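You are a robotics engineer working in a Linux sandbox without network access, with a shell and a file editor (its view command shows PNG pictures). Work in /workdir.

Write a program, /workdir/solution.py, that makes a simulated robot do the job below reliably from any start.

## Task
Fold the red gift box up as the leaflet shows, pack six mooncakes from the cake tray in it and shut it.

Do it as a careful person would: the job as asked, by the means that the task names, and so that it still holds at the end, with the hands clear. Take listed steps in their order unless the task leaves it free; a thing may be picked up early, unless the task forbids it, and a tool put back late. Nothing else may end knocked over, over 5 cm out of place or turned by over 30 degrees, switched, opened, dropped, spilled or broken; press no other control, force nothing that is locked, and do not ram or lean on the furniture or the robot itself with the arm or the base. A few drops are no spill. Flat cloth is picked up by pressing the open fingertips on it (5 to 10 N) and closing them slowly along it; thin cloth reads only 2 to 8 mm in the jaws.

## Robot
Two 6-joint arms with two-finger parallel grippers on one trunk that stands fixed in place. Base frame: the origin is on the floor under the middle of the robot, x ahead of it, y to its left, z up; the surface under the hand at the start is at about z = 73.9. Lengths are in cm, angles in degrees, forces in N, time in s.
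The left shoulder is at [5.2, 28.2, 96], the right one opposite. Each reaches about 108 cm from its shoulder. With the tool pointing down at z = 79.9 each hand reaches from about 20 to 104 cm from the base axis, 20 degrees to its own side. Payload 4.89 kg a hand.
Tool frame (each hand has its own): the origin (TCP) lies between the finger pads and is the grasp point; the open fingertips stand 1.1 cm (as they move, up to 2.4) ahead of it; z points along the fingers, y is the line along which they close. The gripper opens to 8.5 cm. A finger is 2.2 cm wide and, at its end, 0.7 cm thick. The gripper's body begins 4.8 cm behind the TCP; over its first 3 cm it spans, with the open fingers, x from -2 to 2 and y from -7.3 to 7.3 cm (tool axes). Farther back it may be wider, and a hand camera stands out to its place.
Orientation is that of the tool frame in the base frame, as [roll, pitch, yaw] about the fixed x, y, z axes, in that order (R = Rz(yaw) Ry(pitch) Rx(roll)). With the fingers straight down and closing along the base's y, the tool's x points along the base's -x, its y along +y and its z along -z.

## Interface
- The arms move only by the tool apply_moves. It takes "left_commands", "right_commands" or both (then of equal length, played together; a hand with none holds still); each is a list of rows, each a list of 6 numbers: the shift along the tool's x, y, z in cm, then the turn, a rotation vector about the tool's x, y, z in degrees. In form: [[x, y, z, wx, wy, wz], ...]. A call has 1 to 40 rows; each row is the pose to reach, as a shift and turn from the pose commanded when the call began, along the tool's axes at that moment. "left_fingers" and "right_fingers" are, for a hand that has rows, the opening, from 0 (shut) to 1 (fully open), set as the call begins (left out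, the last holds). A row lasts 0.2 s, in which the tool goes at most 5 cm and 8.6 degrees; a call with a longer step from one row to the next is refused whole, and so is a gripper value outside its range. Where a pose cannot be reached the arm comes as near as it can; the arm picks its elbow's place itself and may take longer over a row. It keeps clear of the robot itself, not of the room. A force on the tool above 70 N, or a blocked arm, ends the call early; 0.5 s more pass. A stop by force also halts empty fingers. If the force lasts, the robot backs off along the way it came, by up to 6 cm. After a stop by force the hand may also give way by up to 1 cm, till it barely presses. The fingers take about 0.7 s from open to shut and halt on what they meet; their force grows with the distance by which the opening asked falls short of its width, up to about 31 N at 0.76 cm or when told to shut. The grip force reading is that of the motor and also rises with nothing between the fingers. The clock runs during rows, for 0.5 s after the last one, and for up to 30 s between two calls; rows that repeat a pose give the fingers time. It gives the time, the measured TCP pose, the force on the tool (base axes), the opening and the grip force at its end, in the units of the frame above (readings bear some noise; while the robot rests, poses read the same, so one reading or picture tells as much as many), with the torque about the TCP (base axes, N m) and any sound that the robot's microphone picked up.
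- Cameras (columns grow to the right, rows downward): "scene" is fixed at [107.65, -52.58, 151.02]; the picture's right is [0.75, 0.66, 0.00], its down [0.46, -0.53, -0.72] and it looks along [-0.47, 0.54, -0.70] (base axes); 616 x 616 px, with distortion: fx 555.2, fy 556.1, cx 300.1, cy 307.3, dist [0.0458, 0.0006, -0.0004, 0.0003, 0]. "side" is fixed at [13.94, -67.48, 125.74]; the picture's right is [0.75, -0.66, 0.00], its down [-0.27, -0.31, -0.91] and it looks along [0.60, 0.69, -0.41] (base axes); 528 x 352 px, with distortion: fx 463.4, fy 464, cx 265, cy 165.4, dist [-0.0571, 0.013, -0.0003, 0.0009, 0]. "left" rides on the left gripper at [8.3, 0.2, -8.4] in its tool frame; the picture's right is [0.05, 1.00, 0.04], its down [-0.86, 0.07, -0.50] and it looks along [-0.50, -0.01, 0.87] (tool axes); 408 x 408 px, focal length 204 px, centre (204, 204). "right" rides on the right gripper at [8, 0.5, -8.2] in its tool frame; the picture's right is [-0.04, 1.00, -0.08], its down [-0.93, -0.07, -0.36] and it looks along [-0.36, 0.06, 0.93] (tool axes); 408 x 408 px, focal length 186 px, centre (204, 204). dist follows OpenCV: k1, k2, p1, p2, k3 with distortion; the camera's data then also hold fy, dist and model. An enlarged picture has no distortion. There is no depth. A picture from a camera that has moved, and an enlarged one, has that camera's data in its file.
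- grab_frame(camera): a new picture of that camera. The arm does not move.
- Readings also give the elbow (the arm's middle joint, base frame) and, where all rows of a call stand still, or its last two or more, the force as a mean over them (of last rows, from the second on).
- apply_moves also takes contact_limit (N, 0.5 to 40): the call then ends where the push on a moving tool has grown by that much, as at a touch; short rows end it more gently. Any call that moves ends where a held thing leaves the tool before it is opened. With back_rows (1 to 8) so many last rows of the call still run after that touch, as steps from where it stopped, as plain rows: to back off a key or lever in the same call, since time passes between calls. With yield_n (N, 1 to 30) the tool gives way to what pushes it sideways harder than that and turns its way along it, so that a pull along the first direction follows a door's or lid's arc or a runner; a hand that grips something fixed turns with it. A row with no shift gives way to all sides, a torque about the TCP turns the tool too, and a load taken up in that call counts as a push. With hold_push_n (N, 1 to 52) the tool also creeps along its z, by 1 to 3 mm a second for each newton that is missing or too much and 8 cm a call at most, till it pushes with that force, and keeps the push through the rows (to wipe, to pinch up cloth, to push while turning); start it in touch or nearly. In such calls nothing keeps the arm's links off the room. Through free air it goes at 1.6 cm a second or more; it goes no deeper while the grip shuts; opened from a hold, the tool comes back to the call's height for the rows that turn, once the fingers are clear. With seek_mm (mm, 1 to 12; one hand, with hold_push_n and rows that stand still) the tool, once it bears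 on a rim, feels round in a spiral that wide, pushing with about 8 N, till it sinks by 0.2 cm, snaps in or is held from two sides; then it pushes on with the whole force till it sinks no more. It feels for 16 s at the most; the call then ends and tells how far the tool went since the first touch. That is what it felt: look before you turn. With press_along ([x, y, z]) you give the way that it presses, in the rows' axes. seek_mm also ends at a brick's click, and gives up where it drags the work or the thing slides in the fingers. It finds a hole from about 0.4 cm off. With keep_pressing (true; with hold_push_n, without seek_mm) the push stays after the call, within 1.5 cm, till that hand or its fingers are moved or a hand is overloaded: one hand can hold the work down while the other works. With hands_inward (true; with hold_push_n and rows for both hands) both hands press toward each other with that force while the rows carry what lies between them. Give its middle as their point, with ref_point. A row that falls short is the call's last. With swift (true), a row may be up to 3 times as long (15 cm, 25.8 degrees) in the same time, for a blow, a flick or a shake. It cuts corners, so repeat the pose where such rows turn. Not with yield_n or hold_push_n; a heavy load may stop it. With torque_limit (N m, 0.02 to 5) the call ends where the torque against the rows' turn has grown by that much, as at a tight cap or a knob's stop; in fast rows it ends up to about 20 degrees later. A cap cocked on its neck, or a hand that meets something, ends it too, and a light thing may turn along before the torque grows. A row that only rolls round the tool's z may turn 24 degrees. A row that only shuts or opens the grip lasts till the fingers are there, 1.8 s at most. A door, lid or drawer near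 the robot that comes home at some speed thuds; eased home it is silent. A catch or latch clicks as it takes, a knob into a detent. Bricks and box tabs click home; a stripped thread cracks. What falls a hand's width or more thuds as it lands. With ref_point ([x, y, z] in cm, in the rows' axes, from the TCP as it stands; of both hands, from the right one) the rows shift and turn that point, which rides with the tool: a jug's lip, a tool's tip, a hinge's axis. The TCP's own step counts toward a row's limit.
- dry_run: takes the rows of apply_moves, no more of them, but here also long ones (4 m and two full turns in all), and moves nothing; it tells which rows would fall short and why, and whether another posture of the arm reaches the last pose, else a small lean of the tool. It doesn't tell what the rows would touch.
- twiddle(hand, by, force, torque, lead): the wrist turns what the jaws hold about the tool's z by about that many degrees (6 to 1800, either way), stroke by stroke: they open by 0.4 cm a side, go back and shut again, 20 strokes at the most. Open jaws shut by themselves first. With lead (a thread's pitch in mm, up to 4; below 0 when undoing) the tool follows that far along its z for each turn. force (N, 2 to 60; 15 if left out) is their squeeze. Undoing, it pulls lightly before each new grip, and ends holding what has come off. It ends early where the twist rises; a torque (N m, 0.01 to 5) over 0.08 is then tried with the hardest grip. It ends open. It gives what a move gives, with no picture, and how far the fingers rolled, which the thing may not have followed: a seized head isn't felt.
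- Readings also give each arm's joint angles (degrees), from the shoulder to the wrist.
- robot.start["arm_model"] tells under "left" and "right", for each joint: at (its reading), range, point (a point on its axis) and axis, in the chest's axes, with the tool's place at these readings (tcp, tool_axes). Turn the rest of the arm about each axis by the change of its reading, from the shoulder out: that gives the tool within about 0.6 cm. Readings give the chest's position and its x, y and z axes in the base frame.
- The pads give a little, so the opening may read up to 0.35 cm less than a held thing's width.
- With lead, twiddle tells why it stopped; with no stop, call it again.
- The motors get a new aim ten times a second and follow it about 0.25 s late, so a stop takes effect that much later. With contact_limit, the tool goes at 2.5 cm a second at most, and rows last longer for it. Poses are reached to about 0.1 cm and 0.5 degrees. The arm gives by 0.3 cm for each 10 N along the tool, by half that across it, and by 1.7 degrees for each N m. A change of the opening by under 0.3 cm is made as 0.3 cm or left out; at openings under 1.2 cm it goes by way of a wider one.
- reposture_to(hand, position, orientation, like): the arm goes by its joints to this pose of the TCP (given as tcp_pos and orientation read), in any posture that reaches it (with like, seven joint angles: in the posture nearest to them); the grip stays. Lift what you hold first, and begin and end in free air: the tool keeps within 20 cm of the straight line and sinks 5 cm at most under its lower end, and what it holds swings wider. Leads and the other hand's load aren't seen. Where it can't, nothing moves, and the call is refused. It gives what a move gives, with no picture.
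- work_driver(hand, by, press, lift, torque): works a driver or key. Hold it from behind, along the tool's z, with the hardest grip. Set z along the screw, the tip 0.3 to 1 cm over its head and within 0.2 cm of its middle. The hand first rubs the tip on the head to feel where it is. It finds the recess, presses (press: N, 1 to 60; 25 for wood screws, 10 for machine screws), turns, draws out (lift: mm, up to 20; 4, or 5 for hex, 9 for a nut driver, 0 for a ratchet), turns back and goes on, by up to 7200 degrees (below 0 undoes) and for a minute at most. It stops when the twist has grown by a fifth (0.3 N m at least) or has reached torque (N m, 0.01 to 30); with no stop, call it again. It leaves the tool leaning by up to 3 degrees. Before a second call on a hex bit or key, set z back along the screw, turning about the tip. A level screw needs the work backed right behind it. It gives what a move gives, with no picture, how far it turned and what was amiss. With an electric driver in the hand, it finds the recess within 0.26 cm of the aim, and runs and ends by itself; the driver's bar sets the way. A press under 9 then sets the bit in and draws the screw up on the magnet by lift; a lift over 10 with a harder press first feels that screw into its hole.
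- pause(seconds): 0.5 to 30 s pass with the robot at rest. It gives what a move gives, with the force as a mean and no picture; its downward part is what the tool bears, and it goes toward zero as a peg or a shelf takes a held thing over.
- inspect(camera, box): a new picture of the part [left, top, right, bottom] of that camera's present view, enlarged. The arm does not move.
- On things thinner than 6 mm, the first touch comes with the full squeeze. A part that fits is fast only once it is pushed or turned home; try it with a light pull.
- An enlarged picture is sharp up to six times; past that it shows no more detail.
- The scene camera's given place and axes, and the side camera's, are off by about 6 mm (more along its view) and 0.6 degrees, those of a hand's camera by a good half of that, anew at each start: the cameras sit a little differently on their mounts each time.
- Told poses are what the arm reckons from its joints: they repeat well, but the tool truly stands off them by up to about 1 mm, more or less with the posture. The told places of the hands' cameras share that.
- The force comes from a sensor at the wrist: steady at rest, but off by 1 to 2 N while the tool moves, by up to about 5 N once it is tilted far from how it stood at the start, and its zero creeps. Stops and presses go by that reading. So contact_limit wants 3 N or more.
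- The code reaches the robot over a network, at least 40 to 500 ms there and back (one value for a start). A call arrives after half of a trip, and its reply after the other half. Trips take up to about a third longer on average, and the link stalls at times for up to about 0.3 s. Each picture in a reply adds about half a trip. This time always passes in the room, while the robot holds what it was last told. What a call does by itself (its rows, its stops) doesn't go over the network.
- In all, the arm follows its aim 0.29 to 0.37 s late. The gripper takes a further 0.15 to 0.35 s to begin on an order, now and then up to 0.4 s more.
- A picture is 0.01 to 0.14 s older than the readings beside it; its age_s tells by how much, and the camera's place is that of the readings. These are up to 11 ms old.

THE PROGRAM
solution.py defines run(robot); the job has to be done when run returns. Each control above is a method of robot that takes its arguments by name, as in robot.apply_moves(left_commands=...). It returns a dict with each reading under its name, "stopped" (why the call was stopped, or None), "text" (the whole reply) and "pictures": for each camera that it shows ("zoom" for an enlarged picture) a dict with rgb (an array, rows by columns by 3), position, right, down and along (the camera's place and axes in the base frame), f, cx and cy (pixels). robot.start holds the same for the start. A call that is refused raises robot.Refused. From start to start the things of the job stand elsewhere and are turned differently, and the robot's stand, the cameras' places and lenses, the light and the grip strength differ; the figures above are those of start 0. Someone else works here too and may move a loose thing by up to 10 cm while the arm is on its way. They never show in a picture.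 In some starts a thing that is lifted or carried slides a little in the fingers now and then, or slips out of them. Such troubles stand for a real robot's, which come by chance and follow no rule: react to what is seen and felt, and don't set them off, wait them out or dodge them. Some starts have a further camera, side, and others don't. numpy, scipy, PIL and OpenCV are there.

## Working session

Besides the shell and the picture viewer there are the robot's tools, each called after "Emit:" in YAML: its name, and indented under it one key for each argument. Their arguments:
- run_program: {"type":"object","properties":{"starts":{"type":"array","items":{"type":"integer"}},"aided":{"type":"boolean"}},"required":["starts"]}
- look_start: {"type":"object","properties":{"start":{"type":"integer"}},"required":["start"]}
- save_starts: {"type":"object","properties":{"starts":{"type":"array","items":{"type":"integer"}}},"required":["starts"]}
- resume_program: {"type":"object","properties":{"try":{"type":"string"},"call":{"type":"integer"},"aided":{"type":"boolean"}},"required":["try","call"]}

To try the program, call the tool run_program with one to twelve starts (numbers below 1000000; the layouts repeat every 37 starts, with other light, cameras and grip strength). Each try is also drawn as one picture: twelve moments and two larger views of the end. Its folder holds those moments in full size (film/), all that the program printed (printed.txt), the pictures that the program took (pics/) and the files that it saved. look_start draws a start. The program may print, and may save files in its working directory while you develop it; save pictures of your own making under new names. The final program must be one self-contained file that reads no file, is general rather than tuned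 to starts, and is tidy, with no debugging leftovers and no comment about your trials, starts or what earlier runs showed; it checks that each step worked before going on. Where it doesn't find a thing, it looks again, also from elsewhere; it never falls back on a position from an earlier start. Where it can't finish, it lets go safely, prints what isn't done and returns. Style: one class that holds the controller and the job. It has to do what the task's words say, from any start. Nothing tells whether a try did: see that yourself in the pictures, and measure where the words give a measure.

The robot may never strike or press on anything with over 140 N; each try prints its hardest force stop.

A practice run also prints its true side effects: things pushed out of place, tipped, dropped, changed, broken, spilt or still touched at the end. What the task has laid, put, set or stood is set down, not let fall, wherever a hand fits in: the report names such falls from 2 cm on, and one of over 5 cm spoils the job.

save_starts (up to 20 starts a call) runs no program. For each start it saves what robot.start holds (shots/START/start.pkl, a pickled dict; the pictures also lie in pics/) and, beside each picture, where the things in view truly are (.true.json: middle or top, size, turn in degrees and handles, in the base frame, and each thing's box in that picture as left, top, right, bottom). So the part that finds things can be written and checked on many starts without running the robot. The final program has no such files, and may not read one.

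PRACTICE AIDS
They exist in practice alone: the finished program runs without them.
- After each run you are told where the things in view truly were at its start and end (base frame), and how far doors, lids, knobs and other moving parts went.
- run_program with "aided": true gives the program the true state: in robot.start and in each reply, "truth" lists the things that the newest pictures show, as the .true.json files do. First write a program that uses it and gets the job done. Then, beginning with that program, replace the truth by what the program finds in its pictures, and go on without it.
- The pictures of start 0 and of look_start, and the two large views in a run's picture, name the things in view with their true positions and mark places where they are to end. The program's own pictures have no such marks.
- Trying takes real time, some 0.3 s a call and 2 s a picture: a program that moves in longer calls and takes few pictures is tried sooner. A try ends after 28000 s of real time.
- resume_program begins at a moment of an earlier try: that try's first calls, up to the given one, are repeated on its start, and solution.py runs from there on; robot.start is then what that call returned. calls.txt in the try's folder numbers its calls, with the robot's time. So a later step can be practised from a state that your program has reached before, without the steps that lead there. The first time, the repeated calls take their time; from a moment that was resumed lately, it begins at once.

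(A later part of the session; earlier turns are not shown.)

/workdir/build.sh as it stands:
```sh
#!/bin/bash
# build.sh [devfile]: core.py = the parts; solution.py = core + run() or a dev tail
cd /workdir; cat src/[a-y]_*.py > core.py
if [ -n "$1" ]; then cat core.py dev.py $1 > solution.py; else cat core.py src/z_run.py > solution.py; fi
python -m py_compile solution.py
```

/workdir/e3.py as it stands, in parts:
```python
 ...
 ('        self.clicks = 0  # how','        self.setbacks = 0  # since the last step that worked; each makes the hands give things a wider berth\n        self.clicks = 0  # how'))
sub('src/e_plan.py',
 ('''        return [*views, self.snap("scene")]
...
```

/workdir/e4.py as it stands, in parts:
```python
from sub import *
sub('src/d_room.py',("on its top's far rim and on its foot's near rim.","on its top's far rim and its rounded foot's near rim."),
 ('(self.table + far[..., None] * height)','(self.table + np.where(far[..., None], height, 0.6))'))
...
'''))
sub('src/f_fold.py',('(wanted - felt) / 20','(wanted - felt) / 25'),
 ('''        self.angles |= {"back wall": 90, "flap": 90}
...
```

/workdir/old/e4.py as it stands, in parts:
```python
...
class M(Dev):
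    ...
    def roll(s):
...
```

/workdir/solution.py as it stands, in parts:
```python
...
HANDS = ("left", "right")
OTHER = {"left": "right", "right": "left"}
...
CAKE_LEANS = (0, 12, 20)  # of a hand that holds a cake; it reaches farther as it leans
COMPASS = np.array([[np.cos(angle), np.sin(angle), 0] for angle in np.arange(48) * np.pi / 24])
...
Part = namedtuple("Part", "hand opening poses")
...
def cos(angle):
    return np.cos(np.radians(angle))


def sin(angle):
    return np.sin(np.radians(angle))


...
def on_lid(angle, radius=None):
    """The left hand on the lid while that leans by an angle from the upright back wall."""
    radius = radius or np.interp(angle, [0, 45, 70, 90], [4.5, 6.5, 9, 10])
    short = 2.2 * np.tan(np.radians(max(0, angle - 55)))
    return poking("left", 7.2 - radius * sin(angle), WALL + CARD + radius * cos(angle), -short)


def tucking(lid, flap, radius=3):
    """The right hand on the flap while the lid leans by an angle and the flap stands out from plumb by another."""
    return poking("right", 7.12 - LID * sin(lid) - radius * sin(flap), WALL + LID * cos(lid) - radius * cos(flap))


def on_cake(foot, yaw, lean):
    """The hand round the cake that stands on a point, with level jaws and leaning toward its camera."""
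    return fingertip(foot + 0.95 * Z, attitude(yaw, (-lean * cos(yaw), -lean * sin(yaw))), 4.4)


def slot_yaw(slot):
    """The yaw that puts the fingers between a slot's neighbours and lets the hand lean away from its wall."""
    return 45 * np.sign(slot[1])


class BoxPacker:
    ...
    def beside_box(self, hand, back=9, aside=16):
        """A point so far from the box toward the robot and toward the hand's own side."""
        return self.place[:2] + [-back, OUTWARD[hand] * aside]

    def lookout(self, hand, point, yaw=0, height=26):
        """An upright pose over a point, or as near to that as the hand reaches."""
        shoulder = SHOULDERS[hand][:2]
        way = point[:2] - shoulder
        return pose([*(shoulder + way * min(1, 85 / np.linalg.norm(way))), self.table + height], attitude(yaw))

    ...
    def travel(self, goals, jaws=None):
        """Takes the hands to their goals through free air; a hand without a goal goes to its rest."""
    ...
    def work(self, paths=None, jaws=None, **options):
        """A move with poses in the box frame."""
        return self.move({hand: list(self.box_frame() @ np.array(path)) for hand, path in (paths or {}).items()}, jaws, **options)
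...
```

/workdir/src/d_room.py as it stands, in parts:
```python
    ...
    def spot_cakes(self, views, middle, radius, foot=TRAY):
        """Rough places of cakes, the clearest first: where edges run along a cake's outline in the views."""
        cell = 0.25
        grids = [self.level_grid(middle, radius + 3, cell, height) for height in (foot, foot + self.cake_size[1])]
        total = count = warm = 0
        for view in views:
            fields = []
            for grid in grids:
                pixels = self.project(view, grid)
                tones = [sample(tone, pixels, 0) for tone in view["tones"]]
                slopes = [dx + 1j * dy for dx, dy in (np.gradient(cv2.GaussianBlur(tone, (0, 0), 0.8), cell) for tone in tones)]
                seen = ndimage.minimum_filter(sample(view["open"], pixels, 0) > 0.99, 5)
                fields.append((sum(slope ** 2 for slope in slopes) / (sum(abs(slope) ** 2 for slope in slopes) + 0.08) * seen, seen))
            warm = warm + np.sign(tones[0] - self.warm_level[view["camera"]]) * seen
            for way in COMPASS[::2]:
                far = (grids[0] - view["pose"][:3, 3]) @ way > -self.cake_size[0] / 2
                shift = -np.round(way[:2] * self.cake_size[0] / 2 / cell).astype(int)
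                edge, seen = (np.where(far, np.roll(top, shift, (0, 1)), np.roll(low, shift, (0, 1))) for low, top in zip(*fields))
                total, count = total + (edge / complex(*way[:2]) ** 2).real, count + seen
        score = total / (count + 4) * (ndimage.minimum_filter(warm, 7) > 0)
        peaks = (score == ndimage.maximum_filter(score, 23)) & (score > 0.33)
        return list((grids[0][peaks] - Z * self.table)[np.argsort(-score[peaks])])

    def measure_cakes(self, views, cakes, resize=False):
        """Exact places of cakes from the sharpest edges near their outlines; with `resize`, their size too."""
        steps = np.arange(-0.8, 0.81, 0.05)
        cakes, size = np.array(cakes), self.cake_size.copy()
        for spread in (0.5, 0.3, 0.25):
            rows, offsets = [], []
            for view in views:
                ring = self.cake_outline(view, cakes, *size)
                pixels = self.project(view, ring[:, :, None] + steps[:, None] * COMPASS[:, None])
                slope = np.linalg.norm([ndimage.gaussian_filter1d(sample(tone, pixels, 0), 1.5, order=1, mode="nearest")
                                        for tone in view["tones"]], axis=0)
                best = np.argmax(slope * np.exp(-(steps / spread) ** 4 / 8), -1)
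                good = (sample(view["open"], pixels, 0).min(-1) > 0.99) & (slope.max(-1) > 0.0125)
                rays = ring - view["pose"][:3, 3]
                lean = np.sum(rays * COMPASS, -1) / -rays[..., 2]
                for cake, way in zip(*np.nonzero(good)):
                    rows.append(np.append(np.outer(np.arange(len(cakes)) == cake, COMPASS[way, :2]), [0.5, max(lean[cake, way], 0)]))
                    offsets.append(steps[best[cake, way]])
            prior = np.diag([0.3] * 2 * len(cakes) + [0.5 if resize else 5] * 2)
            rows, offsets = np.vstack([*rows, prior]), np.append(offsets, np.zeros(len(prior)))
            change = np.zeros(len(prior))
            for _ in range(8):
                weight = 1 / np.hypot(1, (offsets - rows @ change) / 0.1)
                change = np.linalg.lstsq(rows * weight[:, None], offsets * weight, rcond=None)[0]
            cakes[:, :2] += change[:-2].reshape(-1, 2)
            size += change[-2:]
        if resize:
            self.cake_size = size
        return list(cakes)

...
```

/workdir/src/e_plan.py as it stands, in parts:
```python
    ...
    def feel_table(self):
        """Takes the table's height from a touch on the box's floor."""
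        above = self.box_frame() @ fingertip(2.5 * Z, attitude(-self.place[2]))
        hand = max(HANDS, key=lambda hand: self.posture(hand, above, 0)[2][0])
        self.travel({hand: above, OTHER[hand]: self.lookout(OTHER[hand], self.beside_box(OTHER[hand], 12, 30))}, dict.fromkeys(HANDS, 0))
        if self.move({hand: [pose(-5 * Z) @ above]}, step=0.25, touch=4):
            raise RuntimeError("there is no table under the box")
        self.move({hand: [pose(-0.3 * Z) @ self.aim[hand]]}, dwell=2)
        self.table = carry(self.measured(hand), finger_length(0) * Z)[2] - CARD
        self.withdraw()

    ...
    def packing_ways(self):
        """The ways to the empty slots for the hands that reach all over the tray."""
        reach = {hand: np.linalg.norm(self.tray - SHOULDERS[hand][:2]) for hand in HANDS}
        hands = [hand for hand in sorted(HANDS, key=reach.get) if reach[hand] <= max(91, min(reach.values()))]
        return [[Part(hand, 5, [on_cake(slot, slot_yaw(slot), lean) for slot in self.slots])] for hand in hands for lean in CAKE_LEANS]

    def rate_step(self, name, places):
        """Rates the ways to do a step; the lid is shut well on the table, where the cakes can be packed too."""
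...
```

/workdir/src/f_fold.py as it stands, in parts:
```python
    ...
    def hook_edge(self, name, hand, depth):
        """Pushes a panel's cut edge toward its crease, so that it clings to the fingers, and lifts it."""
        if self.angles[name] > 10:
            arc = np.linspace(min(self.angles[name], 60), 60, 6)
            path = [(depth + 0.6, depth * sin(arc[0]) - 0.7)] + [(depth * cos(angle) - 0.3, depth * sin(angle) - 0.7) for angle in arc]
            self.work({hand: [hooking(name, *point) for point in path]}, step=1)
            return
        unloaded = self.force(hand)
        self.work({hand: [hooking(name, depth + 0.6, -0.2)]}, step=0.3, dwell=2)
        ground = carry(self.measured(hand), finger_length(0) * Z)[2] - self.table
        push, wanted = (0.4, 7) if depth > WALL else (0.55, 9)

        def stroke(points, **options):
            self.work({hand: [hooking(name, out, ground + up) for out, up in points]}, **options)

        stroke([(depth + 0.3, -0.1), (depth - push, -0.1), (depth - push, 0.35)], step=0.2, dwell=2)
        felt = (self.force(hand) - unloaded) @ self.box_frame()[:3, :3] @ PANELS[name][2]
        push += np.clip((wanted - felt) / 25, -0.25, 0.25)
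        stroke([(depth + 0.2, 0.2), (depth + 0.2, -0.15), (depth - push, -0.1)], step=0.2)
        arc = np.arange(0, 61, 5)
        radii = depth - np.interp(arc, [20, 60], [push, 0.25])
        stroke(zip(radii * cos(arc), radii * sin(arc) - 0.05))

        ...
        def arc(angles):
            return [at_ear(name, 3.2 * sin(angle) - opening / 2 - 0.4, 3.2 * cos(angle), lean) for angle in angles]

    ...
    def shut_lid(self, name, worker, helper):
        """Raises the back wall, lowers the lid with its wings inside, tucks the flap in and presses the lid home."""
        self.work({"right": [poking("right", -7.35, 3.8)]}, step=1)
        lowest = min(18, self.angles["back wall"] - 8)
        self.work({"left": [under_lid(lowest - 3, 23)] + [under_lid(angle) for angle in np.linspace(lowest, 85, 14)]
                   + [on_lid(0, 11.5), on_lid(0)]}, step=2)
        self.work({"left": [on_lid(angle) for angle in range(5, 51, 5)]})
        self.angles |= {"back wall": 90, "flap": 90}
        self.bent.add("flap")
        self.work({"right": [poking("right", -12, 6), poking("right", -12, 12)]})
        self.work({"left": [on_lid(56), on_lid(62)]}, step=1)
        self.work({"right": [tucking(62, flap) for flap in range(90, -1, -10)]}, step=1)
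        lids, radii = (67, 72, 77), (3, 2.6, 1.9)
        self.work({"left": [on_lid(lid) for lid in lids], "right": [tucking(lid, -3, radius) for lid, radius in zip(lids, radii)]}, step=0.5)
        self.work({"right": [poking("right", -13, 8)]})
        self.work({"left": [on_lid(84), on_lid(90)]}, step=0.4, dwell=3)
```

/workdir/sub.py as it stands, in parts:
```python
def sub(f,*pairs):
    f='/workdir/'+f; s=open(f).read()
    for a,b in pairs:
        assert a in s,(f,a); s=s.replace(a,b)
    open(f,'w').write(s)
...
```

```bash
cd /workdir && cat sub.py && cp solution.py /tmp/before_wrap.py && python - <<'EOF'
from sub import sub
sub('src/d_room.py',
 ("""                fields.append((sum(slope ** 2 for slope in slopes) / (sum(abs(slope) ** 2 for slope in slopes) + 0.08) * seen, seen))
""",
  """                strength = sum(abs(slope) ** 2 for slope in slopes) + 0.08
                fields.append((sum(slope ** 2 for slope in slopes) / strength * seen, seen))
"""),
 ("""                    rows.append(np.append(np.outer(np.arange(len(cakes)) == cake, COMPASS[way, :2]), [0.5, max(lean[cake, way], 0)]))
""",
  """                    by_shift = np.outer(np.arange(len(cakes)) == cake, COMPASS[way, :2])
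                    rows.append(np.append(by_shift, [0.5, max(lean[cake, way], 0)]))
"""))
sub('src/e_plan.py',
 ("""        self.travel({hand: above, OTHER[hand]: self.lookout(OTHER[hand], self.beside_box(OTHER[hand], 12, 30))}, dict.fromkeys(HANDS, 0))
""",
  """        aside = self.lookout(OTHER[hand], self.beside_box(OTHER[hand], 12, 30))
        self.travel({hand: above, OTHER[hand]: aside}, dict.fromkeys(HANDS, 0))
"""),
 ("""        return [[Part(hand, 5, [on_cake(slot, slot_yaw(slot), lean) for slot in self.slots])] for hand in hands for lean in CAKE_LEANS]
""",
  """        return [[Part(hand, 5, [on_cake(slot, slot_yaw(slot), lean) for slot in self.slots])]
                for hand in hands for lean in CAKE_LEANS]
"""))
sub('src/f_fold.py',
 ("""            path = [(depth + 0.6, depth * sin(arc[0]) - 0.7)] + [(depth * cos(angle) - 0.3, depth * sin(angle) - 0.7) for angle in arc]
""",
  """            path = [(depth + 0.6, depth * sin(arc[0]) - 0.7)]
            path += [(depth * cos(angle) - 0.3, depth * sin(angle) - 0.7) for angle in arc]
"""),
 ("""        self.work({"left": [on_lid(lid) for lid in lids], "right": [tucking(lid, -3, radius) for lid, radius in zip(lids, radii)]}, step=0.5)
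""",
  """        self.work({"left": [on_lid(lid) for lid in lids],
                   "right": [tucking(lid, -3, radius) for lid, radius in zip(lids, radii)]}, step=0.5)
"""))
EOF
for f in src/[a-y]_*.py; do echo "$f: first=[$(head -1 $f)] last=[$(tail -1 $f | cut -c1-60)]"; done
```

```text
def sub(f,*pairs):
    f='/workdir/'+f; s=open(f).read()
    for a,b in pairs:
        assert a in s,(f,a); s=s.replace(a,b)
    open(f,'w').write(s)
def block(f,a,b,new):
    f='/workdir/'+f; s=open(f).read(); i=s.index(a); j=s.index(b,i+1) if b else len(s)
    open(f,'w').write(s[:i]+new+s[j:])
src/a_head.py: first=["""Folds the red gift box as its leaflet shows, packs six mooncakes in it and shuts it.] last=[]
src/b_arms.py: first=[class BoxPacker:] last=[        return self.move({hand: list(self.box_frame() @ np.a]
src/c_eyes.py: first=[    # ---------------------------------------------------------------- pictures] last=[        raise RuntimeError("the box is not to be made out")]
src/d_room.py: first=[] last=[        return ndimage.map_coordinates(distances, np.moveaxi]
src/e_plan.py: first=[] last=[                raise RuntimeError("there is no room to work]
src/f_fold.py: first=[] last=[        self.work({"left": [on_lid(84), on_lid(90)]}, step=0]
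src/g_pack.py: first=[] last=[                self.let_go()]
```

```bash
cd /workdir && python - <<'EOF'
from sub import sub
sub('src/d_room.py',
 ("""                edge, seen = (np.where(far, np.roll(top, shift, (0, 1)), np.roll(low, shift, (0, 1))) for low, top in zip(*fields))
""",
  """                edge, seen = (np.where(far, np.roll(top, shift, (0, 1)), np.roll(low, shift, (0, 1)))
                              for low, top in zip(*fields))
"""))
s=open('src/c_eyes.py').read()
open('src/c_eyes.py','w').write("\n"+s)
EOF
./build.sh && awk 'length>130{print FILENAME": "FNR": "$0}' solution.py; diff /tmp/before_wrap.py solution.py; (python -m pyflakes solution.py 2>&1 || true); time python mock.py 19 | tail -5; md5sum solution.py; cp solution.py final_v1.py
```

```text
476a477
> 
727c728,729
<                 fields.append((sum(slope ** 2 for slope in slopes) / (sum(abs(slope) ** 2 for slope in slopes) + 0.08) * seen, seen))
---
>                 strength = sum(abs(slope) ** 2 for slope in slopes) + 0.08
>                 fields.append((sum(slope ** 2 for slope in slopes) / strength * seen, seen))
732c734,735
<                 edge, seen = (np.where(far, np.roll(top, shift, (0, 1)), np.roll(low, shift, (0, 1))) for low, top in zip(*fields))
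---
>                 edge, seen = (np.where(far, np.roll(top, shift, (0, 1)), np.roll(low, shift, (0, 1)))
>                               for low, top in zip(*fields))
754c757,758
<                     rows.append(np.append(np.outer(np.arange(len(cakes)) == cake, COMPASS[way, :2]), [0.5, max(lean[cake, way], 0)]))
---
>                     by_shift = np.outer(np.arange(len(cakes)) == cake, COMPASS[way, :2])
>                     rows.append(np.append(by_shift, [0.5, max(lean[cake, way], 0)]))
838c842,843
<         self.travel({hand: above, OTHER[hand]: self.lookout(OTHER[hand], self.beside_box(OTHER[hand], 12, 30))}, dict.fromkeys(HANDS, 0))
---
>         aside = self.lookout(OTHER[hand], self.beside_box(OTHER[hand], 12, 30))
>         self.travel({hand: above, OTHER[hand]: aside}, dict.fromkeys(HANDS, 0))
916c921,922
<         return [[Part(hand, 5, [on_cake(slot, slot_yaw(slot), lean) for slot in self.slots])] for hand in hands for lean in CAKE_LEANS]
---
>         return [[Part(hand, 5, [on_cake(slot, slot_yaw(slot), lean) for slot in self.slots])]
>                 for hand in hands for lean in CAKE_LEANS]
1066c1072,1073
<             path = [(depth + 0.6, depth * sin(arc[0]) - 0.7)] + [(depth * cos(angle) - 0.3, depth * sin(angle) - 0.7) for angle in arc]
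---
>             path = [(depth + 0.6, depth * sin(arc[0]) - 0.7)]
>             path += [(depth * cos(angle) - 0.3, depth * sin(angle) - 0.7) for angle in arc]
1179c1186,1187
<         self.work({"left": [on_lid(lid) for lid in lids], "right": [tucking(lid, -3, radius) for lid, radius in zip(lids, radii)]}, step=0.5)
---
>         self.work({"left": [on_lid(lid) for lid in lids],
>                    "right": [tucking(lid, -3, radius) for lid, radius in zip(lids, radii)]}, step=0.5)
python3.13: No module named pyflakes
19 216 472 4 | 1477fc07a2d32eaaa3b32e2350fa20b4  solution.py
real	0m5.823s
user	0m5.435s
sys	0m0.567s
```

Emit:
run_program:
  starts: [32,33,34,35,36,1008,1009,1011,1014,1020,1023,1028]

```text
start 32: the program ran to its end; ended at 862 s after 505 calls; force stops 0; side effects: none; picture: runs/052_start32/film.png
truly, at the start (base frame, cm): red gift box middle [84.7, 20.2, 74.5], turned 35.0 degrees; mooncake middle [87.9, -17.0, 76.1], turned -22.0 degrees; red gift box inside top [84.6, 20.3, 74.6], turned 35.0 degrees; mooncake middle [84.6, -31.5, 76.1], turned -179.0 degrees; mooncake middle [92.3, -21.7, 76.1], turned 20.0 degrees; mooncake middle [79.0, -27.5, 76.1], turned 8.0 degrees; mooncake middle [88.4, -26.7, 76.1], turned -15.0 degrees; mooncake middle [82.8, -23.0, 76.1], turned 78.0 degrees; red gift box left back ear middle [69.1, 21.2, 74.5], turned to 0.0 degrees (shut 90.0, open 0.0); red gift box left lid wing middle [64.2, 29.8, 74.5], turned to 0.0 degrees (shut 90.0, open 0.0); red gift box left side middle [74.7, 13.2, 74.5], turned to -0.0 degrees (shut 90.0, open 0.0); red gift box lid middle [73.6, 36.0, 74.5], turned to -0.0 degrees (shut 90.0, open 0.0); red gift box back wall middle [79.0, 28.2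, 74.5], turned to -0.0 degrees (shut 90.0, open 0.0); cake tray middle [85.3, -23.9, 75.0], turned 138.0 degrees; red gift box left front ear middle [80.4, 5.1, 74.5], turned to -0.0 degrees (shut 90.0, open 0.0)
truly, at the end (base frame, cm): red gift box middle [75.1, 8.1, 74.5], turned 5.0 degrees; mooncake middle [80.2, 11.2, 75.9], turned -17.0 degrees; red gift box inside top [75.1, 8.2, 74.6], turned 5.0 degrees; mooncake middle [80.9, 6.0, 75.9], turned 39.0 degrees; mooncake middle [74.9, 10.7, 75.9], turned 26.0 degrees; mooncake middle [75.3, 5.5, 75.9], turned 14.0 degrees; mooncake middle [69.4, 10.0, 75.9], turned -9.0 degrees; mooncake middle [70.1, 4.8, 75.9], turned -173.0 degrees; red gift box left back ear middle [67.6, 14.4, 77.1], turned to 90.5 degrees (shut 90.0, open 0.0); red gift box left front ear middle [69.1, 0.5, 77.1], turned to 89.6 degrees (shut 90.0, open 0.0); red gift box back wall middle [74.4, 15.4, 77.1], turned to 87.6 degrees (shut 90.0, open 0.0); cake tray middle [85.3, -23.9, 75.0], turned 138.0 degrees; red gift box wall top middle [75.7, 1.1, 79.8], turned to 84.9 degrees (shut 90.0, open 0.0); red gift box left lid wing middle [65.9, 7.4, 78.1], turned to 90.9 degrees (shut 90.0, open 0.0); red gift box left side middle [65.5, 7.2, 77.1], turned to 89.1 degrees (shut 90.0, open 0.0); red gift box front wall middle [75.8, 0.9, 77.1], turned to 89.5 degrees (shut 90.0, open 0.0)
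truly, parts that move: red gift box left back ear turns from 90 (shut) to 0 (open) degrees: 0 at the start, -41 to 171.9 on the way, 90.5 at the end; red gift box left lid wing turns from 90 (shut) to 0 (open) degrees: 0 at the start, 0 to 172 on the way, 90.9 at the end; red gift box left side turns from 90 (shut) to 0 (open) degrees: -0 at the start, -0 to 155 on the way, 89.1 at the end; red gift box lid turns from 90 (shut) to 0 (open) degrees: -0 at the start, -0.3 to 89.2 on the way, 89.2 at the end; red gift box back wall turns from 90 (shut) to 0 (open) degrees: -0 at the start, -0.6 to 90.5 on the way, 87.6 at the end; red gift box left front ear turns from 90 (shut) to 0 (open) degrees: -0 at the start, -41.1 to 171.2 on the way, 89.6 at the end; red gift box front wall turns from 90 (shut) to 0 (open) degrees: -0 at the start, -0 to 90.6 on the way, 89.5 at the end; red gift box right side turns from 90 (shut) to 0 (open) degrees: 0 at the start, 0 to 154.5 on the way, 89.1 at the end
The box is folded, packed with six mooncakes and shut.

start 33: the program ran to its end; ended at 961 s after 512 calls; force stops 0; side effects: none; picture: runs/052_start33/film.png
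truly, at the start (base frame, cm): red gift box middle [82.0, 3.6, 74.7], turned 4.0 degrees; mooncake middle [99.1, -40.3, 76.4], turned -95.0 degrees; red gift box inside top [82.0, 3.8, 74.8], turned 4.0 degrees; mooncake middle [86.2, -30.3, 76.4], turned -97.0 degrees; mooncake middle [90.6, -37.5, 76.4], turned 46.0 degrees; mooncake middle [96.1, -32.9, 76.4], turned 63.0 degrees; mooncake middle [92.7, -44.1, 76.4], turned 2.0 degrees; mooncake middle [90.6, -26.1, 76.4], turned -122.0 degrees; red gift box left back ear middle [69.1, 12.4, 74.7], turned to 0.0 degrees (shut 90.0, open 0.0); red gift box left lid wing middle [69.2, 22.3, 74.7], turned to 0.0 degrees (shut 90.0, open 0.0); red gift box left side middle [69.8, 2.7, 74.7], turned to 0.0 degrees (shut 90.0, open 0.0); red gift box back wall middle [81.2, 13.4, 74.7], turned to -0.0 degrees (shut 90.0, open 0.0); red gift box lid middle [80.5, 22.9, 74.7], turned to 0.0 degrees (shut 90.0, open 0.0); red gift box left front ear middle [70.6, -7.2, 74.7], turned to -0.0 degrees (shut 90.0, open 0.0); red gift box lid flap middle [79.8, 31.9, 74.7], turned to 0.0 degrees (shut 90.0, open 0.0); red gift box front wall middle [82.8, -6.1, 74.7], turned to -0.0 degrees (shut 90.0, open 0.0)
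truly, at the end (base frame, cm): red gift box middle [75.1, -6.2, 74.7], turned -6.0 degrees; mooncake middle [81.0, -4.0, 76.2], turned -101.0 degrees; red gift box inside top [75.1, -6.1, 74.8], turned -6.0 degrees; mooncake middle [80.1, -9.6, 76.2], turned -127.0 degrees; mooncake middle [75.4, -3.6, 76.2], turned -104.0 degrees; mooncake middle [74.9, -8.9, 76.2], turned 56.0 degrees; mooncake middle [70.0, -3.0, 76.2], turned 39.0 degrees; mooncake middle [69.5, -8.4, 76.2], turned -6.0 degrees; red gift box left front ear middle [67.7, -12.4, 77.3], turned to 89.6 degrees (shut 90.0, open 0.0); red gift box left back ear middle [69.1, 1.4, 77.3], turned to 91.8 degrees (shut 90.0, open 0.0); red gift box wall top middle [74.3, -13.2, 79.9], turned to 92.1 degrees (shut 90.0, open 0.0); red gift box front wall middle [74.3, -13.4, 77.3], turned to 89.5 degrees (shut 90.0, open 0.0); red gift box lid flap middle [74.4, -12.5, 78.1], turned to 89.2 degrees (shut 90.0, open 0.0); red gift box inner wall middle [74.4, -12.9, 77.3], turned to 87.1 degrees (shut 90.0, open 0.0); red gift box left lid wing middle [66.0, -5.0, 78.1], turned to 91.4 degrees (shut 90.0, open 0.0); red gift box back wall middle [75.9, 1.1, 77.3], turned to 87.8 degrees (shut 90.0, open 0.0)
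truly, parts that move: red gift box left back ear turns from 90 (shut) to 0 (open) degrees: 0 at the start, -43.7 to 171 on the way, 91.8 at the end; red gift box left lid wing turns from 90 (shut) to 0 (open) degrees: 0 at the start, -0.3 to 172 on the way, 91.4 at the end; red gift box left side turns from 90 (shut) to 0 (open) degrees: 0 at the start, 0 to 155.8 on the way, 89.4 at the end; red gift box back wall turns from 90 (shut) to 0 (open) degrees: -0 at the start, -0.1 to 90.5 on the way, 87.8 at the end; red gift box lid turns from 90 (shut) to 0 (open) degrees: 0 at the start, -1.9 to 90.4 on the way, 90.4 at the end; red gift box left front ear turns from 90 (shut) to 0 (open) degrees: -0 at the start, -43.7 to 172 on the way, 89.6 at the end; red gift box lid flap turns from 90 (shut) to 0 (open) degrees: 0 at the start, 0 to 159.4 on the way, 89.2 at the end; red gift box front wall turns from 90 (shut) to 0 (open) degrees: -0 at the start, -0 to 90.5 on the way, 89.5 at the end
The box is folded, packed with six mooncakes and shut.

start 34: the program ran to its end; ended at 860 s after 471 calls; force stops 0; side effects: none; picture: runs/052_start34/film.png
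truly, at the start (base frame, cm): red gift box middle [76.4, 26.9, 73.8], turned 18.0 degrees; mooncake middle [72.1, -12.9, 75.4], turned -58.0 degrees; red gift box inside top [76.3, 27.0, 73.9], turned 18.0 degrees; mooncake middle [74.7, -4.8, 75.4], turned -73.0 degrees; mooncake middle [78.7, -18.1, 75.4], turned -3.0 degrees; mooncake middle [72.8, -19.7, 75.4], turned 126.0 degrees; mooncake middle [79.9, -11.3, 75.4], turned -175.0 degrees; mooncake middle [68.8, -4.9, 75.4], turned -101.0 degrees; red gift box left back ear middle [61.8, 32.4, 73.8], turned to 0.0 degrees (shut 90.0, open 0.0); red gift box left side middle [64.8, 23.1, 73.8], turned to 0.0 degrees (shut 90.0, open 0.0); red gift box left lid wing middle [59.6, 42.1, 73.8], turned to 0.0 degrees (shut 90.0, open 0.0); red gift box back wall middle [73.4, 36.2, 73.8], turned to -0.0 degrees (shut 90.0, open 0.0); red gift box lid middle [70.4, 45.2, 73.8], turned to 0.0 degrees (shut 90.0, open 0.0); red gift box left front ear middle [67.8, 13.7, 73.8], turned to -0.0 degrees (shut 90.0, open 0.0); red gift box front wall middle [79.4, 17.5, 73.8], turned to -0.0 degrees (shut 90.0, open 0.0); red gift box lid flap middle [67.7, 53.8, 73.8], turned to 0.0 degrees (shut 90.0, open 0.0)
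truly, at the end (base frame, cm): red gift box middle [68.7, 23.0, 73.8], turned 9.0 degrees; mooncake middle [73.8, 26.8, 75.3], turned 37.0 degrees; red gift box inside top [68.6, 23.1, 73.9], turned 9.0 degrees; mooncake middle [74.5, 21.4, 75.3], turned -108.0 degrees; mooncake middle [68.3, 26.0, 75.3], turned -79.0 degrees; mooncake middle [69.1, 20.3, 75.3], turned 180.0 degrees; mooncake middle [62.8, 24.9, 75.3], turned -64.0 degrees; mooncake middle [63.7, 19.5, 75.3], turned 121.0 degrees; red gift box left back ear middle [60.8, 28.8, 76.4], turned to 91.7 degrees (shut 90.0, open 0.0); red gift box back wall middle [67.5, 30.3, 76.4], turned to 87.8 degrees (shut 90.0, open 0.0); cake tray middle [74.7, -12.0, 74.2], turned 21.0 degrees; red gift box left lid wing middle [59.5, 21.8, 77.1], turned to 91.1 degrees (shut 90.0, open 0.0); red gift box left side middle [59.1, 21.6, 76.4], turned to 89.6 degrees (shut 90.0, open 0.0); red gift box right back ear middle [74.4, 30.9, 76.4], turned to 91.7 degrees (shut 90.0, open 0.0); red gift box lid middle [68.6, 23.6, 79.1], turned to 91.2 degrees (shut 90.0, open 0.0); red gift box right lid wing middle [77.7, 24.6, 77.1], turned to 91.3 degrees (shut 90.0, open 0.0)
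truly, parts that move: red gift box left back ear turns from 90 (shut) to 0 (open) degrees: 0 at the start, -45.8 to 171.1 on the way, 91.7 at the end; red gift box left side turns from 90 (shut) to 0 (open) degrees: 0 at the start, 0 to 156.1 on the way, 89.6 at the end; red gift box left lid wing turns from 90 (shut) to 0 (open) degrees: 0 at the start, -0.4 to 172 on the way, 91.1 at the end; red gift box back wall turns from 90 (shut) to 0 (open) degrees: -0 at the start, -0.2 to 90.5 on the way, 87.8 at the end; red gift box lid turns from 90 (shut) to 0 (open) degrees: 0 at the start, -0.4 to 91.2 on the way, 91.2 at the end; red gift box left front ear turns from 90 (shut) to 0 (open) degrees: -0 at the start, -43.9 to 172 on the way, 89.6 at the end; red gift box front wall turns from 90 (shut) to 0 (open) degrees: -0 at the start, -0 to 90.6 on the way, 89.5 at the end; red gift box lid flap turns from 90 (shut) to 0 (open) degrees: 0 at the start, 0 to 157.8 on the way, 88.5 at the end
The box is folded, packed with six mooncakes and shut.

start 35: the program ran to its end; ended at 72 s after 50 calls; force stops 0; side effects: none; picture: runs/052_start35/film.png
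truly, at the start (base frame, cm): red gift box middle [65.2, 11.6, 74.4], turned 11.0 degrees; mooncake middle [62.6, -34.5, 76.1], turned 122.0 degrees; red gift box inside top [65.2, 11.7, 74.5], turned 11.0 degrees; mooncake middle [70.2, -27.7, 76.1], turned -34.0 degrees; mooncake middle [68.6, -34.4, 76.1], turned 129.0 degrees; mooncake middle [64.2, -28.3, 76.1], turned 158.0 degrees; mooncake middle [76.6, -36.9, 76.1], turned 50.0 degrees; mooncake middle [77.1, -30.0, 76.1], turned -57.0 degrees; red gift box left side middle [53.2, 9.3, 74.4], turned to 0.0 degrees (shut 90.0, open 0.0); red gift box left back ear middle [51.4, 18.9, 74.4], turned to 0.0 degrees (shut 90.0, open 0.0); red gift box left front ear middle [55.0, -0.4, 74.4], turned to -0.0 degrees (shut 90.0, open 0.0); red gift box back wall middle [63.4, 21.2, 74.4], turned to -0.0 degrees (shut 90.0, open 0.0); red gift box front wall middle [67.0, 1.9, 74.4], turned to -0.0 degrees (shut 90.0, open 0.0); red gift box wall top middle [67.5, -0.9, 74.4], turned to -0.0 degrees (shut 90.0, open 0.0); red gift box left lid wing middle [50.5, 28.8, 74.4], turned to 0.0 degrees (shut 90.0, open 0.0); red gift box inner wall middle [68.0, -3.6, 74.4], turned to -0.0 degrees (shut 90.0, open 0.0)
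truly, at the end (base frame, cm): red gift box middle [65.2, 11.6, 74.4], turned 11.0 degrees; mooncake middle [62.6, -34.5, 76.1], turned 122.0 degrees; red gift box inside top [65.2, 11.7, 74.5], turned 11.0 degrees; mooncake middle [70.2, -27.7, 76.1], turned -34.0 degrees; mooncake middle [68.6, -34.4, 76.1], turned 129.0 degrees; mooncake middle [64.2, -28.3, 76.1], turned 158.0 degrees; mooncake middle [76.6, -36.9, 76.1], turned 50.0 degrees; mooncake middle [77.1, -30.0, 76.1], turned -57.0 degrees; red gift box left lid wing middle [50.5, 28.8, 74.4], turned to 0.0 degrees (shut 90.0, open 0.0); red gift box lid flap middle [59.9, 39.4, 74.4], turned to 0.0 degrees (shut 90.0, open 0.0); red gift box lid middle [61.6, 30.5, 74.4], turned to -0.0 degrees (shut 90.0, open 0.0); red gift box left back ear middle [51.4, 18.9, 74.4], turned to 0.0 degrees (shut 90.0, open 0.0); cake tray middle [69.7, -32.8, 74.8], turned -104.0 degrees; red gift box left front ear middle [55.0, -0.4, 74.4], turned to 0.0 degrees (shut 90.0, open 0.0); red gift box back wall middle [63.4, 21.2, 74.4], turned to 0.0 degrees (shut 90.0, open 0.0); red gift box right lid wing middle [72.6, 33.0, 74.4], turned to 0.0 degrees (shut 90.0, open 0.0)
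truly, parts that move: red gift box left side turns from 90 (shut) to 0 (open) degrees: 0 at the start, 0 to 0 on the way, 0 at the end; red gift box left back ear turns from 90 (shut) to 0 (open) degrees: 0 at the start, 0 to 0 on the way, 0 at the end; red gift box left front ear turns from 90 (shut) to 0 (open) degrees: -0 at the start, -0 to -0 on the way, 0 at the end; red gift box back wall turns from 90 (shut) to 0 (open) degrees: -0 at the start, -0 to -0 on the way, 0 at the end; red gift box front wall turns from 90 (shut) to 0 (open) degrees: -0 at the start, -0 to -0 on the way, 0 at the end; red gift box wall top turns from 90 (shut) to 0 (open) degrees: -0 at the start, -0 to -0 on the way, -0 at the end; red gift box left lid wing turns from 90 (shut) to 0 (open) degrees: 0 at the start, 0 to 0 on the way, 0 at the end; red gift box inner wall turns from 90 (shut) to 0 (open) degrees: -0 at the start, -0 to -0 on the way, -0 at the end
Not done, as the flat box is not to be found. Still to fold: near side, far side, near front ear, far front ear, near back ear, far back ear, front wall, inner wall, near wing, far wing, flap, back wall, lid. Cakes still to pack: 6.

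start 36: the program ran to its end; ended at 891 s after 555 calls; force stops 0; side effects: none; picture: runs/052_start36/film.png
truly, at the start (base frame, cm): red gift box middle [69.6, 21.1, 73.5], turned 12.0 degrees; mooncake middle [70.4, -12.6, 75.0], turned -24.0 degrees; red gift box inside top [69.6, 21.2, 73.6], turned 12.0 degrees; mooncake middle [64.4, -22.0, 75.0], turned 170.0 degrees; mooncake middle [70.4, -20.4, 75.0], turned 175.0 degrees; mooncake middle [64.3, -15.9, 75.0], turned 109.0 degrees; mooncake middle [76.7, -18.7, 75.0], turned 20.0 degrees; mooncake middle [77.6, -12.4, 75.0], turned 102.0 degrees; red gift box left front ear middle [59.8, 8.9, 73.5], turned to -0.0 degrees (shut 90.0, open 0.0); red gift box left side middle [57.7, 18.6, 73.5], turned to 0.0 degrees (shut 90.0, open 0.0); red gift box front wall middle [71.7, 11.5, 73.5], turned to -0.0 degrees (shut 90.0, open 0.0); red gift box wall top middle [72.2, 8.7, 73.5], turned to -0.0 degrees (shut 90.0, open 0.0); red gift box left back ear middle [55.7, 28.1, 73.5], turned to 0.0 degrees (shut 90.0, open 0.0); red gift box inner wall middle [72.8, 6.0, 73.5], turned to -0.0 degrees (shut 90.0, open 0.0); red gift box back wall middle [67.6, 30.7, 73.5], turned to -0.0 degrees (shut 90.0, open 0.0); red gift box right front ear middle [83.6, 13.9, 73.5], turned to -0.0 degrees (shut 90.0, open 0.0)
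truly, at the end (base frame, cm): red gift box middle [67.5, 19.0, 73.5], turned 3.0 degrees; mooncake middle [72.8, 21.9, 74.8], turned -21.0 degrees; red gift box inside top [67.5, 19.1, 73.6], turned 3.0 degrees; mooncake middle [72.9, 16.7, 74.8], turned 104.0 degrees; mooncake middle [67.5, 21.6, 74.8], turned 112.0 degrees; mooncake middle [67.7, 16.4, 74.8], turned 23.0 degrees; mooncake middle [62.0, 21.4, 74.8], turned 178.0 degrees; mooncake middle [62.2, 16.1, 74.8], turned 173.0 degrees; cake tray middle [71.0, -17.2, 73.9], turned 98.0 degrees; red gift box left back ear middle [60.4, 25.6, 76.1], turned to 91.7 degrees (shut 90.0, open 0.0); red gift box back wall middle [67.2, 26.3, 76.1], turned to 87.7 degrees (shut 90.0, open 0.0); red gift box left lid wing middle [58.3, 18.7, 77.0], turned to 90.4 degrees (shut 90.0, open 0.0); red gift box left side middle [57.9, 18.6, 76.1], turned to 89.6 degrees (shut 90.0, open 0.0); red gift box lid middle [67.5, 19.6, 79.0], turned to 89.7 degrees (shut 90.0, open 0.0); red gift box right back ear middle [74.0, 26.2, 76.1], turned to 91.7 degrees (shut 90.0, open 0.0); red gift box left front ear middle [61.2, 11.7, 76.1], turned to 89.6 degrees (shut 90.0, open 0.0)
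truly, parts that move: red gift box left front ear turns from 90 (shut) to 0 (open) degrees: -0 at the start, -50.6 to 171.8 on the way, 89.6 at the end; red gift box left side turns from 90 (shut) to 0 (open) degrees: 0 at the start, 0 to 157.6 on the way, 89.6 at the end; red gift box front wall turns from 90 (shut) to 0 (open) degrees: -0 at the start, -0 to 90.5 on the way, 89.5 at the end; red gift box wall top turns from 90 (shut) to 0 (open) degrees: -0 at the start, -0 to 102.5 on the way, 93.9 at the end; red gift box left back ear turns from 90 (shut) to 0 (open) degrees: 0 at the start, -50.5 to 172 on the way, 91.7 at the end; red gift box inner wall turns from 90 (shut) to 0 (open) degrees: -0 at the start, -0 to 96.6 on the way, 85.2 at the end; red gift box back wall turns from 90 (shut) to 0 (open) degrees: -0 at the start, -0.1 to 90.5 on the way, 87.7 at the end; red gift box right front ear turns from 90 (shut) to 0 (open) degrees: -0 at the start, -39 to 171.3 on the way, 89.6 at the end
The box is folded, packed with six mooncakes and shut.

start 1008: the program ran to its end; ended at 983 s after 551 calls; force stops 0; side effects: none; picture: runs/052_start1008/film.png
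truly, at the start (base frame, cm): red gift box middle [71.4, -17.3, 74.0], turned -10.0 degrees; mooncake middle [69.2, -39.9, 75.7], turned -98.0 degrees; red gift box inside top [71.5, -17.2, 74.1], turned -10.0 degrees; mooncake middle [69.1, -46.7, 75.6], turned 73.0 degrees; mooncake middle [82.8, -43.9, 75.7], turned 155.0 degrees; mooncake middle [80.8, -51.4, 75.6], turned 60.0 degrees; mooncake middle [74.7, -47.0, 75.6], turned 39.0 degrees; mooncake middle [76.0, -41.1, 75.7], turned -155.0 degrees; red gift box left back ear middle [61.1, -5.6, 74.0], turned to 0.0 degrees (shut 90.0, open 0.0); red gift box left side middle [59.4, -15.2, 74.0], turned to -0.0 degrees (shut 90.0, open 0.0); red gift box left lid wing middle [63.6, 3.9, 74.0], turned to 0.0 degrees (shut 90.0, open 0.0); red gift box left front ear middle [57.8, -25.0, 74.0], turned to -0.0 degrees (shut 90.0, open 0.0); cake tray middle [76.1, -44.9, 74.4], turned 70.0 degrees; red gift box inner wall middle [68.9, -32.5, 74.0], turned to -0.0 degrees (shut 90.0, open 0.0); red gift box back wall middle [73.1, -7.6, 74.0], turned to 0.0 degrees (shut 90.0, open 0.0); red gift box lid middle [74.7, 1.7, 74.0], turned to 0.0 degrees (shut 90.0, open 0.0)
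truly, at the end (base frame, cm): red gift box middle [68.9, -13.3, 74.0], turned -10.0 degrees; mooncake middle [74.8, -11.7, 75.4], turned -94.0 degrees; red gift box inside top [68.9, -13.2, 74.1], turned -10.0 degrees; mooncake middle [73.8, -17.0, 75.4], turned -150.0 degrees; mooncake middle [69.4, -10.8, 75.4], turned 78.0 degrees; mooncake middle [68.6, -16.0, 75.4], turned 160.0 degrees; mooncake middle [64.0, -9.8, 75.4], turned 44.0 degrees; mooncake middle [63.3, -15.1, 75.4], turned 66.0 degrees; red gift box left front ear middle [61.1, -19.0, 76.6], turned to 89.6 degrees (shut 90.0, open 0.0); red gift box wall top middle [67.7, -20.2, 79.2], turned to 91.1 degrees (shut 90.0, open 0.0); cake tray middle [76.1, -44.9, 74.3], turned 70.0 degrees; red gift box front wall middle [67.6, -20.5, 76.6], turned to 89.5 degrees (shut 90.0, open 0.0); red gift box lid flap middle [67.8, -19.6, 77.4], turned to 89.2 degrees (shut 90.0, open 0.0); red gift box inner wall middle [67.7, -19.9, 76.6], turned to 88.1 degrees (shut 90.0, open 0.0); red gift box left lid wing middle [59.9, -11.5, 77.4], turned to 91.2 degrees (shut 90.0, open 0.0); red gift box left side middle [59.5, -11.6, 76.6], turned to 89.3 degrees (shut 90.0, open 0.0)
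truly, parts that move: red gift box left back ear turns from 90 (shut) to 0 (open) degrees: 0 at the start, -47.3 to 170.1 on the way, 92.1 at the end; red gift box left side turns from 90 (shut) to 0 (open) degrees: -0 at the start, -0 to 156.7 on the way, 89.3 at the end; red gift box left lid wing turns from 90 (shut) to 0 (open) degrees: 0 at the start, 0 to 172 on the way, 91.2 at the end; red gift box left front ear turns from 90 (shut) to 0 (open) degrees: -0 at the start, -47.3 to 169.8 on the way, 89.6 at the end; red gift box inner wall turns from 90 (shut) to 0 (open) degrees: -0 at the start, -0 to 95.7 on the way, 88.1 at the end; red gift box back wall turns from 90 (shut) to 0 (open) degrees: 0 at the start, -0.2 to 90.5 on the way, 87.7 at the end; red gift box lid turns from 90 (shut) to 0 (open) degrees: 0 at the start, -0.2 to 90.4 on the way, 90.4 at the end; red gift box front wall turns from 90 (shut) to 0 (open) degrees: -0 at the start, -0 to 90.5 on the way, 89.5 at the end
The box is folded, packed with six mooncakes and shut.

start 1009: the program ran to its end; ended at 873 s after 476 calls; force stops 0; side effects: none; picture: runs/052_start1009/film.png
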